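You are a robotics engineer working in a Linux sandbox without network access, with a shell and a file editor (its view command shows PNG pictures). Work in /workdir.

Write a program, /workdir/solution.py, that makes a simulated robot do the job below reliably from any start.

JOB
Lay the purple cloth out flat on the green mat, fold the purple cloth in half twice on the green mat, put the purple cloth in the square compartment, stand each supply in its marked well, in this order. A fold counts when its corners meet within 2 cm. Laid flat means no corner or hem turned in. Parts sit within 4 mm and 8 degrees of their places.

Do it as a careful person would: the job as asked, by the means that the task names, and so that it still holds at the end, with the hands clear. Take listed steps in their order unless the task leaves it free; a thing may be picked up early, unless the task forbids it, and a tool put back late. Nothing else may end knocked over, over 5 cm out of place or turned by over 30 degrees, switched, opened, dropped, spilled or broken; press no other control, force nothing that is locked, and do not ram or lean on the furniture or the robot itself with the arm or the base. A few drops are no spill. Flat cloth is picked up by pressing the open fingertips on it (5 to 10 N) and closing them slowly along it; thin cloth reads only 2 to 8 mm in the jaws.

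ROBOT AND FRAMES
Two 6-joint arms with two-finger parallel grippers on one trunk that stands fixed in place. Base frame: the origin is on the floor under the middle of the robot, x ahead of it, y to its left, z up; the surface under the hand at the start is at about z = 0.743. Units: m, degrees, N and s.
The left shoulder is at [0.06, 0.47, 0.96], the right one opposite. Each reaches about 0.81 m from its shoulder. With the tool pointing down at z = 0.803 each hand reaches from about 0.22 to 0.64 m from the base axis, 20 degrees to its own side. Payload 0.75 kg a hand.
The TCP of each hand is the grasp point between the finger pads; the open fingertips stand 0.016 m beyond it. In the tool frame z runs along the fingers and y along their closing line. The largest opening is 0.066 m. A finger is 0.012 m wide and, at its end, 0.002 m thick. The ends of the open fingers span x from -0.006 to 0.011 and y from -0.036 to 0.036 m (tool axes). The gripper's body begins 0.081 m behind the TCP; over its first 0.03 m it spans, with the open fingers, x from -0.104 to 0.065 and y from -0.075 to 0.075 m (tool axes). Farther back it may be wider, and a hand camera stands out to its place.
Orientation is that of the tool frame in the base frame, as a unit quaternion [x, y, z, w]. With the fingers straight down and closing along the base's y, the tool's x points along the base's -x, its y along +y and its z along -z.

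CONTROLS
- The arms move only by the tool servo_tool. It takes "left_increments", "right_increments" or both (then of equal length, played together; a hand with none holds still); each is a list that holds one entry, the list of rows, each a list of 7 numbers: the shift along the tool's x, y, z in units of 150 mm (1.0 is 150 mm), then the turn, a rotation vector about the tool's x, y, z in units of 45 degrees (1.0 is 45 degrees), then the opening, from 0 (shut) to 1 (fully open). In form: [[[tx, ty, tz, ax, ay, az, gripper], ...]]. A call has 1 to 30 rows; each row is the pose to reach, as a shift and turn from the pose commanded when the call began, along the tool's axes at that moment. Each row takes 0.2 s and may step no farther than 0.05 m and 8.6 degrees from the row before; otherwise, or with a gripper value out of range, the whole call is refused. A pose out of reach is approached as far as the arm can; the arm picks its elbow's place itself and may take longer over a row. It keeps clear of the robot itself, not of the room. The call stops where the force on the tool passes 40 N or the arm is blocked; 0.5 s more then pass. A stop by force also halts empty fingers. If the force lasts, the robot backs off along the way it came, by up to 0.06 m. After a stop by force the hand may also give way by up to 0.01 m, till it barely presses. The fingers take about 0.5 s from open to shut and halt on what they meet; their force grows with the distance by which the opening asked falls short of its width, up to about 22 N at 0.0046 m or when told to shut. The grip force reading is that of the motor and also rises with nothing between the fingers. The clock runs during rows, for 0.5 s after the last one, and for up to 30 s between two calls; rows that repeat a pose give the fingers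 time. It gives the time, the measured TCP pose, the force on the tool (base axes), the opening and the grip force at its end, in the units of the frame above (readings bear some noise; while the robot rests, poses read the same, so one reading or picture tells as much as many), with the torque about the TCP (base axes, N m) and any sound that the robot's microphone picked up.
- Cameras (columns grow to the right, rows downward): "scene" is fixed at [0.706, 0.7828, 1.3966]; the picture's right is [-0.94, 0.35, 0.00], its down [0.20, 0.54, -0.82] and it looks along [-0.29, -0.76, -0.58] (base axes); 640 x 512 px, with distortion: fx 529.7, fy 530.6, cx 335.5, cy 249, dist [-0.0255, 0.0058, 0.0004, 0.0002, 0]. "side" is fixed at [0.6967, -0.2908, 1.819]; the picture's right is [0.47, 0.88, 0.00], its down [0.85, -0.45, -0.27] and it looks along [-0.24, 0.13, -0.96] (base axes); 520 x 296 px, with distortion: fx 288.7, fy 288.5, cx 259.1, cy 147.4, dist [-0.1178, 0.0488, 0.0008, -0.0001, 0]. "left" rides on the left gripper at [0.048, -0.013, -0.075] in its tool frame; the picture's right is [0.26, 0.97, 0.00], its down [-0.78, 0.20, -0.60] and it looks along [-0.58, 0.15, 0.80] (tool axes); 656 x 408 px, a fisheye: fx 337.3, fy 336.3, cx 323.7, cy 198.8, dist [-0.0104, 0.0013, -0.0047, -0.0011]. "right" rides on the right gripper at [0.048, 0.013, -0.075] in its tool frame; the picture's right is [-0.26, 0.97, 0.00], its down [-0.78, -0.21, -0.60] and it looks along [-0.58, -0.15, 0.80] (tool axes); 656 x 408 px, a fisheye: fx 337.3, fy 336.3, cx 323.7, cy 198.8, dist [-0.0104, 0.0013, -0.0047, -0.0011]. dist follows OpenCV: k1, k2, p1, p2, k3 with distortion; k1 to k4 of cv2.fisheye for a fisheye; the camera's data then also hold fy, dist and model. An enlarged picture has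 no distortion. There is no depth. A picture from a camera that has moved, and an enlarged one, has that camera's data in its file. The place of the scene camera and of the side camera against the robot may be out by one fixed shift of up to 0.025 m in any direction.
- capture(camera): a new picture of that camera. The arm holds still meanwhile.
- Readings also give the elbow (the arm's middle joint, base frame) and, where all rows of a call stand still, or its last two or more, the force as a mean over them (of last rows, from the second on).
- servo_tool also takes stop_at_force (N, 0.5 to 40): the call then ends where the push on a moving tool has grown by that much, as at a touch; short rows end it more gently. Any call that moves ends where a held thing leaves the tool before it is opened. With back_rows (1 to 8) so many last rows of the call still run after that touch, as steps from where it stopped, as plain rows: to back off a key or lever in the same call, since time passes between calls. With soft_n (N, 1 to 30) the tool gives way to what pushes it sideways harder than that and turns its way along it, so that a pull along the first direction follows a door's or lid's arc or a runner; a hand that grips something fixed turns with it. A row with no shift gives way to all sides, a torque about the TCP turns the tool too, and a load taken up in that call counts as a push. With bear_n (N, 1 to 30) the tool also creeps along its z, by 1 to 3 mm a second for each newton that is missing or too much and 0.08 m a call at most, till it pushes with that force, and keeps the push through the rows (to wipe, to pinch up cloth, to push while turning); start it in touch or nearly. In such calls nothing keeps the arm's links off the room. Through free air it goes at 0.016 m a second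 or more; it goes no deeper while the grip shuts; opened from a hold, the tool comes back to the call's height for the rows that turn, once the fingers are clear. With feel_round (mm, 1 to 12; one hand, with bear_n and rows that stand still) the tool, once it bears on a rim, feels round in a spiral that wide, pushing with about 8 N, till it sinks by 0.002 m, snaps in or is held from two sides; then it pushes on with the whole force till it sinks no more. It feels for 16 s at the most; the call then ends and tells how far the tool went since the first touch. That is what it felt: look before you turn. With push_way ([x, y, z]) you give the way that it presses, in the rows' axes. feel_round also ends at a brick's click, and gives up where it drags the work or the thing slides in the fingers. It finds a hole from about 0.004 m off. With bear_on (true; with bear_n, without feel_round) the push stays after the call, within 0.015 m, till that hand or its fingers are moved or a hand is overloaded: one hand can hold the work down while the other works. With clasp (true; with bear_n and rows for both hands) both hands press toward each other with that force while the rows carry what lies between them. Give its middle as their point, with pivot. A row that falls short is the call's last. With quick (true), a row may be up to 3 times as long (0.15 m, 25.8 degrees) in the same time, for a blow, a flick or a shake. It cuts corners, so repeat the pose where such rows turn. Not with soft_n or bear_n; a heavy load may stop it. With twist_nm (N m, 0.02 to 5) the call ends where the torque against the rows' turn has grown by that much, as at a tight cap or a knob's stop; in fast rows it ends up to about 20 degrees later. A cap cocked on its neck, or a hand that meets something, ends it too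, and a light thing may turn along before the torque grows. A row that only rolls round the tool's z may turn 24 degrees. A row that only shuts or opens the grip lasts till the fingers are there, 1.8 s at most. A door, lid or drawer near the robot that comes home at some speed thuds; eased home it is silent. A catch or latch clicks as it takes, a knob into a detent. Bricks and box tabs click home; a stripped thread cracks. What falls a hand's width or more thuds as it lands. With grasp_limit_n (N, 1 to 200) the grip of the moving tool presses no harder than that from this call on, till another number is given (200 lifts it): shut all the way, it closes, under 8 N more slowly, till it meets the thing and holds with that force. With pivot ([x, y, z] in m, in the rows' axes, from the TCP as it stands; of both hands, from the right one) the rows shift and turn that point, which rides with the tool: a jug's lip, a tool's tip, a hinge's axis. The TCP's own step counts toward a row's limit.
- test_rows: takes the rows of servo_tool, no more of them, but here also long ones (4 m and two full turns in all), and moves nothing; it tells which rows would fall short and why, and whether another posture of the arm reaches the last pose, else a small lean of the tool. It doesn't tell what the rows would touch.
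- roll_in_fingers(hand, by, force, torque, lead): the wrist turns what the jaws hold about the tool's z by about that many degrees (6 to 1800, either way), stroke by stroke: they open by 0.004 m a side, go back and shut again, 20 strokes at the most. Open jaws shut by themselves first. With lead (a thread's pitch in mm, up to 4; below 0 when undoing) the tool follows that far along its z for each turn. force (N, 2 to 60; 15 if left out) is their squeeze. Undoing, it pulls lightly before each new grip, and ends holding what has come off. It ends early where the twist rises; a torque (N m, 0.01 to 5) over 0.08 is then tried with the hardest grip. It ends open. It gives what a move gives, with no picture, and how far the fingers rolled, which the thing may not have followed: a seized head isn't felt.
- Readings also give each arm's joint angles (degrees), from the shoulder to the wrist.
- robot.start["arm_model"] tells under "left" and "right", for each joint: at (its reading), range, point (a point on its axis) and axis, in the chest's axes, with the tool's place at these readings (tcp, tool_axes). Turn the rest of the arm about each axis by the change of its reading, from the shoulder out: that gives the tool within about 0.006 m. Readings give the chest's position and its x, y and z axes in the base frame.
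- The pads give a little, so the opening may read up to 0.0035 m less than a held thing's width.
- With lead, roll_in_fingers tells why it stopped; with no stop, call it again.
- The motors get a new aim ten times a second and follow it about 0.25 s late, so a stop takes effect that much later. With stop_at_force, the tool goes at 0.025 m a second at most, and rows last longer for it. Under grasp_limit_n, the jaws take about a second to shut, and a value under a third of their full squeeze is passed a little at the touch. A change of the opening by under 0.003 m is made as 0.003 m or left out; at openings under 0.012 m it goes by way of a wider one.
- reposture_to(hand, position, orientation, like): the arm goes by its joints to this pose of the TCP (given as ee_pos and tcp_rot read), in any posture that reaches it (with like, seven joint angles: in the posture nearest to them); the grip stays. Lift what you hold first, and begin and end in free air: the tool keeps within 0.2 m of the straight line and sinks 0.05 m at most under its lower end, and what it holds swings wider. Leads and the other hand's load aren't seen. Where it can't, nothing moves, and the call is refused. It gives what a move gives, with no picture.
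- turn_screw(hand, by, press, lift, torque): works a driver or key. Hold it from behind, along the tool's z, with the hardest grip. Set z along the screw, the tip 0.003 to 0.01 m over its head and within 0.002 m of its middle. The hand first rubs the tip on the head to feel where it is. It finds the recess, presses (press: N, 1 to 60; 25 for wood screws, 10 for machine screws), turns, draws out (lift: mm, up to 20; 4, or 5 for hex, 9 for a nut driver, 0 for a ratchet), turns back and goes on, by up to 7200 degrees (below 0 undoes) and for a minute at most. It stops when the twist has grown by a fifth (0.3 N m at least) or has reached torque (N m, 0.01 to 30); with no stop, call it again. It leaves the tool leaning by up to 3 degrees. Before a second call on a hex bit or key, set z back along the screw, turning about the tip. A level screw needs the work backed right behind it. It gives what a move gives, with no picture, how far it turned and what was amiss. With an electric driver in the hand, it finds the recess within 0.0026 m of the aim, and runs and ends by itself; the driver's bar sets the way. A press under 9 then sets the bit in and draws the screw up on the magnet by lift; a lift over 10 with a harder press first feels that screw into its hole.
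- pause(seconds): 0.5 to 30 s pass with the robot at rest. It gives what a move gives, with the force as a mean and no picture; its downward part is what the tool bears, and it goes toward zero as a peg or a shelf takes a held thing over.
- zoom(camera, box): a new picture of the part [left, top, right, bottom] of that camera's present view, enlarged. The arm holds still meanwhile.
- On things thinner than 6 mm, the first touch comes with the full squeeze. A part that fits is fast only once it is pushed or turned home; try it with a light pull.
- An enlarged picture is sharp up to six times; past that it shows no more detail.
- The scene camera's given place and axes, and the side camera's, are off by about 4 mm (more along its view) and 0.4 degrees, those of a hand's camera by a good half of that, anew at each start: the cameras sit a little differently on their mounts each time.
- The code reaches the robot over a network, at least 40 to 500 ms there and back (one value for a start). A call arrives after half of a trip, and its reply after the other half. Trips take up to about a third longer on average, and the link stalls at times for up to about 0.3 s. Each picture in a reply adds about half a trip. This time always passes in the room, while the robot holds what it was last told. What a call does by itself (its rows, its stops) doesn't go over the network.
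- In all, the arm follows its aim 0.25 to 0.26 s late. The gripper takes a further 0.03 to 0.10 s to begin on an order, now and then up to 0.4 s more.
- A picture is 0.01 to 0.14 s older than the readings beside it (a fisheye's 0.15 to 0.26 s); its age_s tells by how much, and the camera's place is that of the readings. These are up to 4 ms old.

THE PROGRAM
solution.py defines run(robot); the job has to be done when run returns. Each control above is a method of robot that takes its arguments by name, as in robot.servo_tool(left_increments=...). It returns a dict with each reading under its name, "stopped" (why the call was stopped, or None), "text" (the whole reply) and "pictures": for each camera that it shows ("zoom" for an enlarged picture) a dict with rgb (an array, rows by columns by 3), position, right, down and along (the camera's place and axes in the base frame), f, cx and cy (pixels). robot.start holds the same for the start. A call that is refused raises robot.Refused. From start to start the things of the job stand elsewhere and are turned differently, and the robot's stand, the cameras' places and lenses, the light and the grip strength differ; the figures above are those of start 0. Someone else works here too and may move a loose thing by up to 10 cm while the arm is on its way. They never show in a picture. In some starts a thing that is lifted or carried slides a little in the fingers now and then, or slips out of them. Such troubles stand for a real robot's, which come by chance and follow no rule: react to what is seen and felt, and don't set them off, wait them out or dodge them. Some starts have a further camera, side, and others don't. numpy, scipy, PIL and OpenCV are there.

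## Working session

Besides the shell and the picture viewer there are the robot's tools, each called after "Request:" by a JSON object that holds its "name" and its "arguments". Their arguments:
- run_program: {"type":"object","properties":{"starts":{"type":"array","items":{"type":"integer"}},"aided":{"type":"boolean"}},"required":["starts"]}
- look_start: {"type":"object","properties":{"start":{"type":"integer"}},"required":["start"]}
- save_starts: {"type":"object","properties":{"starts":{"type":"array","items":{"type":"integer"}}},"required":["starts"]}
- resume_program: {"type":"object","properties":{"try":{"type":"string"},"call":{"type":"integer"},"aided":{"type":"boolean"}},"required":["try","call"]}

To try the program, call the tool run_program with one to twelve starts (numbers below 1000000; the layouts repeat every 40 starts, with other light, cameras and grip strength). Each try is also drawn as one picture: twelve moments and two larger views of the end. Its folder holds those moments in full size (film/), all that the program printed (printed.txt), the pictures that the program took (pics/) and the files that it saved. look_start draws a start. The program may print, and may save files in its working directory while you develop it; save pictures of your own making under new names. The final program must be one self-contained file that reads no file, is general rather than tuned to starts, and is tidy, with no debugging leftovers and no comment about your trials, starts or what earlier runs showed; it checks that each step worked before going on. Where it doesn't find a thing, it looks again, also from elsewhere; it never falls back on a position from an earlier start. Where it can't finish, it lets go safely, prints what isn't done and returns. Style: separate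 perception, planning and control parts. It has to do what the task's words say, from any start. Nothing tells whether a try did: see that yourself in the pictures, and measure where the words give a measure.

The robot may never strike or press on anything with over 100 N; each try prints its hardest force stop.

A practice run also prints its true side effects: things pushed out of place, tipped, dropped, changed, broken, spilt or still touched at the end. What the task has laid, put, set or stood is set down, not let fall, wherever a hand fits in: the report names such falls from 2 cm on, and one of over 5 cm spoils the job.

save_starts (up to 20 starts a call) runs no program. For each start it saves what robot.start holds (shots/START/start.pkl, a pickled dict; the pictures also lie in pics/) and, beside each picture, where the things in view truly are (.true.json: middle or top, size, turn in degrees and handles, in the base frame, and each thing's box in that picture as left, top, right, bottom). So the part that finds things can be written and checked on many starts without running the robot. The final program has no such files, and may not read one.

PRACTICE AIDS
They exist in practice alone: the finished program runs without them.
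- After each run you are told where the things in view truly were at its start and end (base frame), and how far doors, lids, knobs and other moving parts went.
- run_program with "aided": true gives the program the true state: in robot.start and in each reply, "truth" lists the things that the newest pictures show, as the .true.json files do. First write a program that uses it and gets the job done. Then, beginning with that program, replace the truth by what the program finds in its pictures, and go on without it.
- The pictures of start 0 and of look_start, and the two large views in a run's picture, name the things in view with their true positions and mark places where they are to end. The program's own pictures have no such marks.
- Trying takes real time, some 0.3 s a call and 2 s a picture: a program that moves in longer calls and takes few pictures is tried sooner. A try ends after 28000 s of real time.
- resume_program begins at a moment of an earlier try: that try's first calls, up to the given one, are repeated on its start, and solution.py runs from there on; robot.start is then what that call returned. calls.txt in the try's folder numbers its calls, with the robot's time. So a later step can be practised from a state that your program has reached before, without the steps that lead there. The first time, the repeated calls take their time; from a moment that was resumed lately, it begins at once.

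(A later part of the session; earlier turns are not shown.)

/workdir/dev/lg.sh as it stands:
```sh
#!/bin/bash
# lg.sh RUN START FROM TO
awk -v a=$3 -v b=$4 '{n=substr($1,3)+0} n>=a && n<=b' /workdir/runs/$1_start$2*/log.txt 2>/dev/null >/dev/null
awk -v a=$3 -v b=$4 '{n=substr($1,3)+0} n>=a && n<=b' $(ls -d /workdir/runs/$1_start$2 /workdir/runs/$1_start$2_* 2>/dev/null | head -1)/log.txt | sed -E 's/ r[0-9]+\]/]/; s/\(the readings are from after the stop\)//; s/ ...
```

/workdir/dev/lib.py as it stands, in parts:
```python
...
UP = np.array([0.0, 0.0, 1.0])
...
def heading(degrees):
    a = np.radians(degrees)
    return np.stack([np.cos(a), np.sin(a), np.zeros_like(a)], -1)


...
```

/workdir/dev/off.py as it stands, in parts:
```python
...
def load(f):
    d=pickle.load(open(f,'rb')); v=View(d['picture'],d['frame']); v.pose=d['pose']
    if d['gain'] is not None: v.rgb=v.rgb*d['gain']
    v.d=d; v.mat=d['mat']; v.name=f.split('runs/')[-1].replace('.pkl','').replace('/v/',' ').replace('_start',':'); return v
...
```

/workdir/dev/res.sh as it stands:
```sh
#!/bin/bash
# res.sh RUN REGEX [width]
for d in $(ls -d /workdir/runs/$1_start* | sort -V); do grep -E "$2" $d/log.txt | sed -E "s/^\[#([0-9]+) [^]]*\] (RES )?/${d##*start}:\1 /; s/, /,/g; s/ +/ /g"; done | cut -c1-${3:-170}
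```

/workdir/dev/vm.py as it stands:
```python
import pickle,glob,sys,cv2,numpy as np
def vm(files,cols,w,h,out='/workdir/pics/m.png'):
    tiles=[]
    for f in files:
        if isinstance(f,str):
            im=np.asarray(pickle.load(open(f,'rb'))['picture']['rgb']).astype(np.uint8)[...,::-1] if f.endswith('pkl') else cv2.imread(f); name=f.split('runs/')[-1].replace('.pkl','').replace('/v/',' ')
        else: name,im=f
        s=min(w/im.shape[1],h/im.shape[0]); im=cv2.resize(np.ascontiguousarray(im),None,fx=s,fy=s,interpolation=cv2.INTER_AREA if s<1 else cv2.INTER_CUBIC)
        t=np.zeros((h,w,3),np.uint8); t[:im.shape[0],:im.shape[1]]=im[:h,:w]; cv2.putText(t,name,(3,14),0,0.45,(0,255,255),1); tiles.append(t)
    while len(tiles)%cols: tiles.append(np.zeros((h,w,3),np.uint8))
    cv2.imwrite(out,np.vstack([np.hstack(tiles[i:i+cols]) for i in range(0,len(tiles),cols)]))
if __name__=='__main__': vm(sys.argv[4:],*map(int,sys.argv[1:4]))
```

View /workdir/pics/m.png

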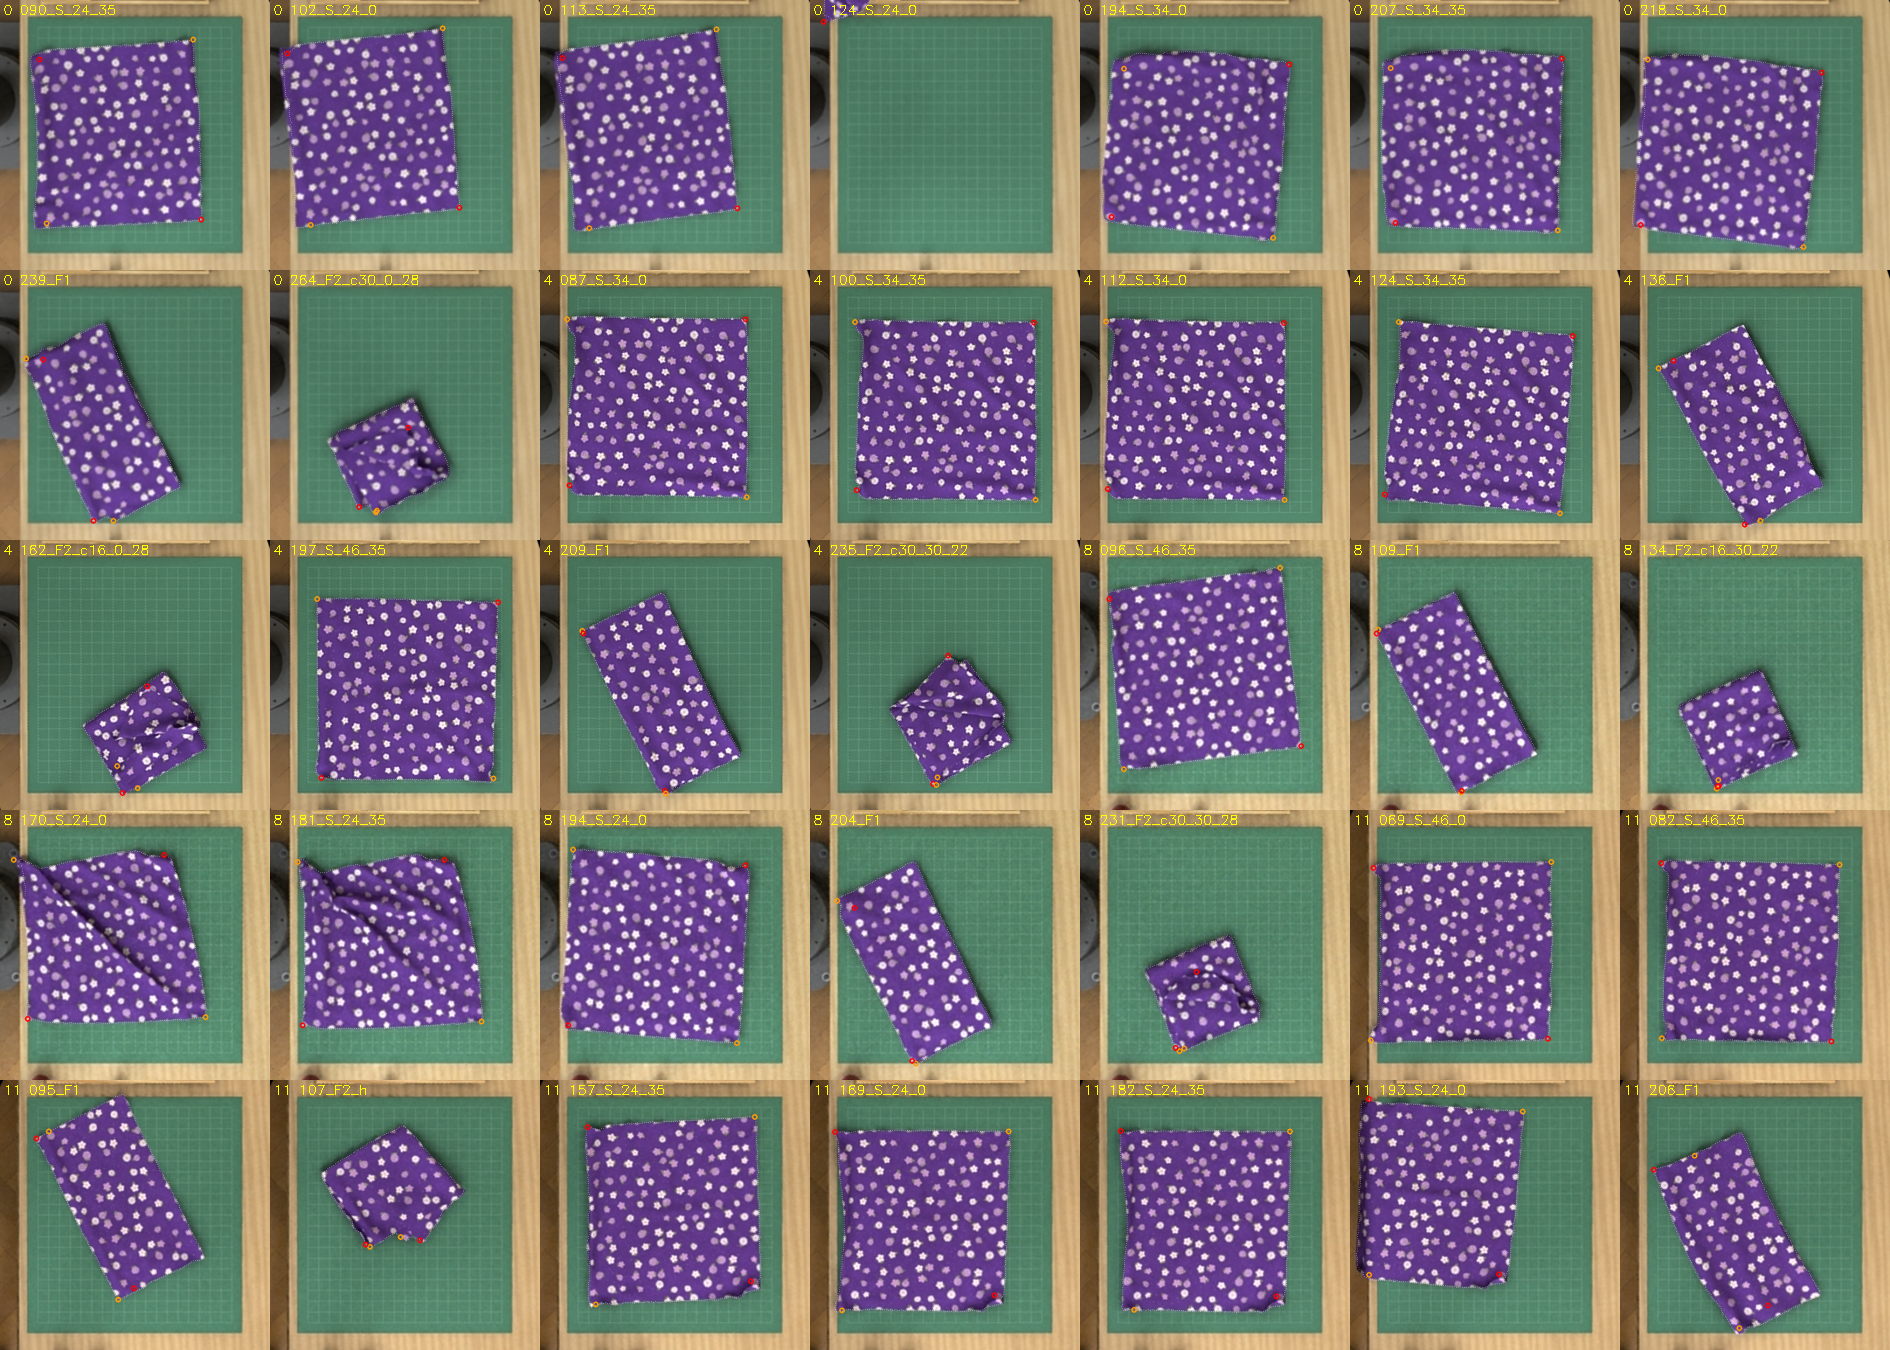

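```bash
cd /workdir/dev; for s in 1 2 5; do n=$(grep -m1 "passed its limit" /workdir/runs/013_start$s/log.txt | sed -E 's/^\[#([0-9]+).*/\1/'); echo "== $s first at $n"; ./lg.sh 013 $s $((n-6)) $((n+6)) 190; done; ./lg.sh 013 3 61 63; ./lg.sh 013 0 116 124
```

```text
== 1 first at 57
[#53 92s] touch {'l': [2.1, -1.3, 3.4], 'r': [-0.2, 1.0, 1.8]} [8.5, 6.3]
[#55 94s]   force [8.8, 7.9] level [-0.6, 0.7]
[#56 99s] pinched [(0.0034, -9, 29), (0.0022, 21, 13)]
[#57 101s]  ['stopped in row 5 (right hand): F 40 N ']
[#58 102s]  ['stopped in row 4 (right hand): F 40 N ']
[#59 103s]  ['stopped in row 5 (right hand): F 40 N ']
[#60 105s]  ['stopped in row 5 (right hand): F 40 N ']
[#61 106s]  ['stopped in row 5 (right hand): F 40 N ']
[#62 108s]  ['stopped in row 5 (right hand): F 40 N ']
[#63 109s]  ['stopped in row 5 (right hand): F 40 N ']
== 2 first at 63
[#57 110s] laid {'l': [0.7, -4.9, 11.6], 'r': [0.9, 10.0, 11.3]} -1.0 4.9 [0.0018, 0.002]
[#61 115s] 2 after hem: area 0.84 open 0.81  [[-150, 132, 1], [166, 144, 3], [121, -189, 1], [-93, -116, 17]]
[#61 115s] RES open 0.032 2
[#63 121s]  ['stopped in row 3 (left hand): F 40 N  (hand on the other arm)']
[#65 123s]  ['stopped in row 2 (left hand): F 52 N  (hand on the other arm)']
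[#65 123s] RES pinchfail spread
[#69 129s] miss open 0.82  [[-151, 133, 1], [165, 144, 3], [121, -189, 1], [-91, -117, 14]]
== 5 first at 82
[#76 167s] laid {'l': [-3.5, -5.7, 0.4], 'r': [-2.5, 3.4, -0.5]} 1.0 -1.7 [0.0022, 0.0038]
[#80 173s] 4 after hem: area 0.81 open 0.77  [[-63, -186, 1], [-82, 75, 5], [225, 132, 17], [211, -139, -2]]
[#80 173s] RES open 0.032 4
[#82 180s]  ['stopped in row 3 (left hand): F 46 N  (hand on the other arm)']
[#83 181s]  ['stopped in row 3 (right hand): F 46 N  (hand on the other arm)']
[#84 182s]  ['stopped in row 2 (left hand): F 54 N  (hand on the other arm)']
[#84 182s] RES pinchfail spread
[#88 189s] miss open 0.77  [[-63, -186, 1], [-83, 77, 5], [225, 131, 18], [211, -139, -2]]
[#61 118s] 2 after hem: area 0.90 open 0.87  [[182, -119, 1], [126, 204, 1], [-191, 143, 8], [-147, -135, 3]]
[#61 118s] RES open 0.032 2
[#62 122s]  ['left hand out of reach, approached as far as the arm can: row 14 (row 14: the arm would meet the other arm; short by 0.014 m and 2.0 degrees)', 'right hand 
[#62 122s] RES pinchfail spread
[#117 253s]   force [13.3, 12.5] level [0.7, -0.2]
[#118 256s] pinched [(0.0024, -96, 0), (0.0091, 84, 0)]
[#120 262s]   taut 0.305 5.7 [0.0024, 0.0086]
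[#121 266s] laid {'l': [2.6, -1.5, 3.1], 'r': [-0.6, 1.8, 1.7]} 2.0 [0.0024, 0.0091]
[#124 273s] S_24_0 open 0.31  [[-220, -490, -21], [-225, -210, -10], [-106, -411, 23], [-185, -497, 247]]
[#124 273s] RES spread 0.024 0 cf [9, 0, 1, 41] ef [6, 53, 35, 32] z [-10, -10, 23, -10] sides [107, 113, 107, 113] 0.31
```

```bash
cd /workdir/dev; cat > fz.py <<'E'
import pickle,sys,numpy as np
run,st,a,b,h=sys.argv[1],sys.argv[2],int(sys.argv[3]),int(sys.argv[4]),sys.argv[5]
for n,name,kw,r in pickle.load(open(f'/workdir/runs/{run}_start{st}/log.pkl','rb')):
    if a<=n<=b and h+'_force' in r: print(n,name[:5],r[h+'_ee_pos'],r[h+'_force'],r[h+'_opening'],r[h+'_grip_force'],(r['stopped'] or '')[:25])
E
python3 fz.py 013 1 52 60 right; ./res.sh 013 'after (hem|trail|skew|miss)' 120 | grep '^1:' | head -8; ls /workdir/runs/013_start1/d_* | head -8; python3 vm.py 4 400 400 $(ls /workdir/runs/013_start1/d_* | sed -n 2,5p) $(ls /workdir/runs/010_start8/d_* | grep -v H_ | sed -n 5,8p)
```

```text
52 servo [0.4359, 0.0314, 0.7669] [0.3, 0.9, -1.1] 0.0443 0.1 
53 servo [0.437, 0.0338, 0.7611] [4.6, 8.7, 6.3] 0.0443 0.4 
54 servo [0.4368, 0.0337, 0.7612] [5.9, 8.9, 6.2] 0.0441 0.0 
55 servo [0.4367, 0.0338, 0.7612] [5.6, 9.7, 7.9] 0.0443 0.3 
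56 servo [0.4324, 0.028, 0.7681] [0.6, -0.1, -2.9] 0.0022 33.0 
57 servo [0.4336, 0.0146, 0.7807] [-6.9, -5.1, -3.3] 0.002 32.7 stopped in row 5 (right h
58 servo [0.4313, 0.0142, 0.7799] [-5.3, -5.5, -2.3] 0.002 33.1 stopped in row 4 (right h
59 servo [0.4288, 0.0141, 0.7813] [-5.8, -3.4, -2.2] 0.002 33.2 stopped in row 5 (right h
60 servo [0.4273, 0.0116, 0.7818] [-6.0, -2.0, -1.5] 0.0022 33.4 stopped in row 5 (right h
1:35 0 after trail: area 0.35 open 0.35 corners(mm,mat) [[-130,2,3],[-1,107,1],[233,201,-2],[58,118,1]]
1:49 1 after skew: area 0.58 open 0.57 corners(mm,mat) [[146,-230,-1],[66,-61,1],[251,184,-2],[-18,63,4]]
1:74 2 after hem: area 0.43 open 0.42 corners(mm,mat) [[211,-23,-1],[52,-13,1],[-109,233,22],[-37,37,3]]
1:92 3 after skew: area 0.37 open 0.37 corners(mm,mat) [[-72,-201,1],[11,27,1],[-114,238,1],[-34,45,6]]
1:102 4 after trail: area 0.38 open 0.38 corners(mm,mat) [[-39,-96,1],[63,73,20],[200,243,-2],[-17,82,16]]
1:114 5 after skew: area 0.33 open 0.34 corners(mm,mat) [[150,-180,1],[40,-6,1],[-165,82,10],[-27,50,15]]
1:132 6 after hem: area 0.68 open 0.66 corners(mm,mat) [[167,-167,1],[202,65,2],[-1,216,6],[-25,25,1]]
1:146 7 after hem: area 0.57 open 0.55 corners(mm,mat) [[-102,-148,1],[109,-15,1],[51,236,6],[-32,38,1]]
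/workdir/runs/013_start1/d_022_heap.png
/workdir/runs/013_start1/d_035_skew.png
/workdir/runs/013_start1/d_049_hem.png
/workdir/runs/013_start1/d_074_skew.png
/workdir/runs/013_start1/d_092_trail.png
/workdir/runs/013_start1/d_102_skew.png
/workdir/runs/013_start1/d_114_hem.png
/workdir/runs/013_start1/d_132_hem.png
```

View /workdir/pics/m.png

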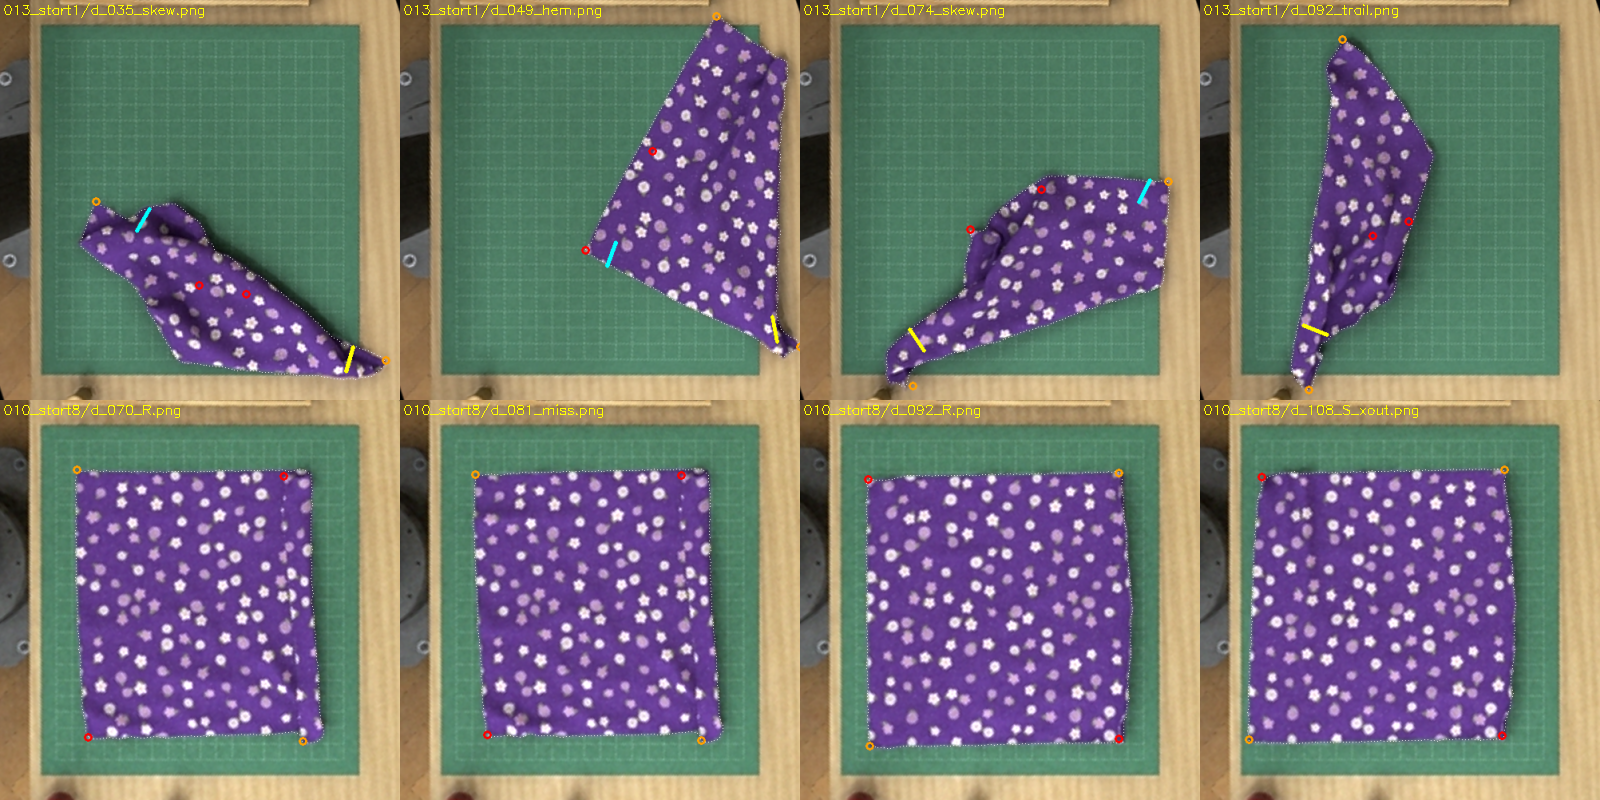

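```bash
cd /workdir/dev; cat > a12.py <<'E'
import glob,re,numpy as np,ast
from lib import heading,UP
B=np.array([heading(-25),heading(65),UP])
for d in sorted(glob.glob('/workdir/runs/013_start*')):
    S={}; last=''
    for l in open(d+'/log.txt'):
        if 'RES spread' in l: last=l[l.index('sides')+6:].strip()
        if 'pinched [(' in l: g=re.findall(r'\((0\.\d+)',l)
        m=re.search(r'F1 (hang|laid|free) (\[.*?\]) (\[\[.*\]\])',l)
        if m:
            S[m[1]]=(np.vstack([[0,0,0],ast.literal_eval(m[3])])+ast.literal_eval(m[2]))@B.T
            if m[1]=='free':
                o=S['hang'][:,1].argsort(); P=[sorted(p,key=lambda k:S['hang'][k,0]) for p in (o[:2],o[2:])] # top (trailing) first
                f=lambda s,ax:' '.join('%4d'%(S[s][a,ax]-S[s][b,ax]) for a,b in P)
                print(d[-2:],'hang flare',f('hang',0),'dz',f('hang',2),'| laid',f('laid',0),'| free',f('free',0),'| bottom moved',[int(S['free'][b,0]-S['laid'][b,0]) for a,b in P],last.replace(' ',''),g)
E
python3 a12.py
```

```text
t0 hang flare  -20   -1 dz   -6   18 | laid  -28   34 | free  -28   33 | bottom moved [0, 1] [329,325,334,323]0.96 ['0.0029', '0.0028']
10 hang flare   -5  -25 dz   -3  -26 | laid  -17  -37 | free  -16  -36 | bottom moved [1, 0] [336,320,335,322]0.95 ['0.0028', '0.0019']
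10 hang flare   -9  -21 dz    0  -13 | laid  -12  -14 | free  -12  -13 | bottom moved [0, 0] [335,323,336,311]0.93 ['0.0028', '0.0028']
11 hang flare  -12   -2 dz  -22  -27 | laid  -26  -36 | free  -26  -35 | bottom moved [0, 0] [333,319,331,317]0.93 ['0.0026', '0.0023']
11 hang flare  -21  -11 dz  -17  -63 | laid  -79  -67 | free  -79  -65 | bottom moved [0, -1] [329,303,333,278]0.84 ['0.0027', '0.0023']
t2 hang flare   -1  -11 dz  -62  -23 | laid  -64  -39 | free  -62  -41 | bottom moved [-1, 0]  ['0.0026', '0.0022']
t2 hang flare   -1  -42 dz   34  -34 | laid   42  -53 | free   41  -53 | bottom moved [0, 0] [332,295,335,311]0.89 ['0.0028', '0.0028']
t3 hang flare   -5   -3 dz   10  -34 | laid   10  -50 | free   11  -44 | bottom moved [0, 13]  ['0.0023', '0.0028']
t3 hang flare   -6  -12 dz   11    4 | laid   16    2 | free   18    2 | bottom moved [0, 0] [333,319,337,324]0.95 ['0.0023', '0.0021']
t4 hang flare  -14   -1 dz  -27  -13 | laid  -29  -33 | free  -31  -29 | bottom moved [0, 0] [331,321,332,334]0.96 ['0.0028', '0.0028']
t4 hang flare  -10  -13 dz    2    5 | laid    0    0 | free    0    0 | bottom moved [0, 0] [336,336,332,324]0.97 ['0.0028', '0.0028']
t5 hang flare  -17  -54 dz   31   43 | laid   25   28 | free   24   31 | bottom moved [0, 6]  ['0.0042', '0.0029']
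t5 hang flare  -13  -16 dz  -19  -23 | laid  -47  -67 | free  -46  -66 | bottom moved [0, 1] [313,310,303,302]0.84 ['0.0029', '0.0022']
t6 hang flare  -14  -14 dz    5    1 | laid    0    0 | free    0    0 | bottom moved [0, 4] [334,332,329,325]0.97 ['0.0029', '0.0027']
t6 hang flare  -27   -8 dz    4  -31 | laid  -18  -44 | free  -20  -43 | bottom moved [0, 4] [328,308,336,327]0.91 ['0.0025', '0.0023']
t7 hang flare   -4   -7 dz    7    0 | laid   -4  -16 | free   -4  -16 | bottom moved [0, 0] [334,328,333,327]0.96 ['0.0026', '0.0026']
t7 hang flare  -17  -17 dz   23   -2 | laid   12   -3 | free   12   -2 | bottom moved [0, 0] [324,320,335,331]0.94 ['0.0026', '0.0026']
t8 hang flare   -2   -7 dz   -2    4 | laid    5    0 | free    5   -2 | bottom moved [0, 2] [335,322,334,339]0.97 ['0.0026', '0.0026']
t8 hang flare   -9    0 dz   -4    2 | laid  -23   -4 | free  -23   -4 | bottom moved [0, 0] [335,331,334,335]0.98 ['0.0026', '0.0029']
t9 hang flare  -10  -12 dz    3    1 | laid    0   -6 | free    1   -6 | bottom moved [0, 0] [330,332,338,327]0.96 ['0.0029', '0.0026']
t9 hang flare  -27   -4 dz  -11    4 | laid  -37    0 | free  -35    0 | bottom moved [0, 0] [327,319,337,337]0.96 ['0.0026', '0.0022']
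```

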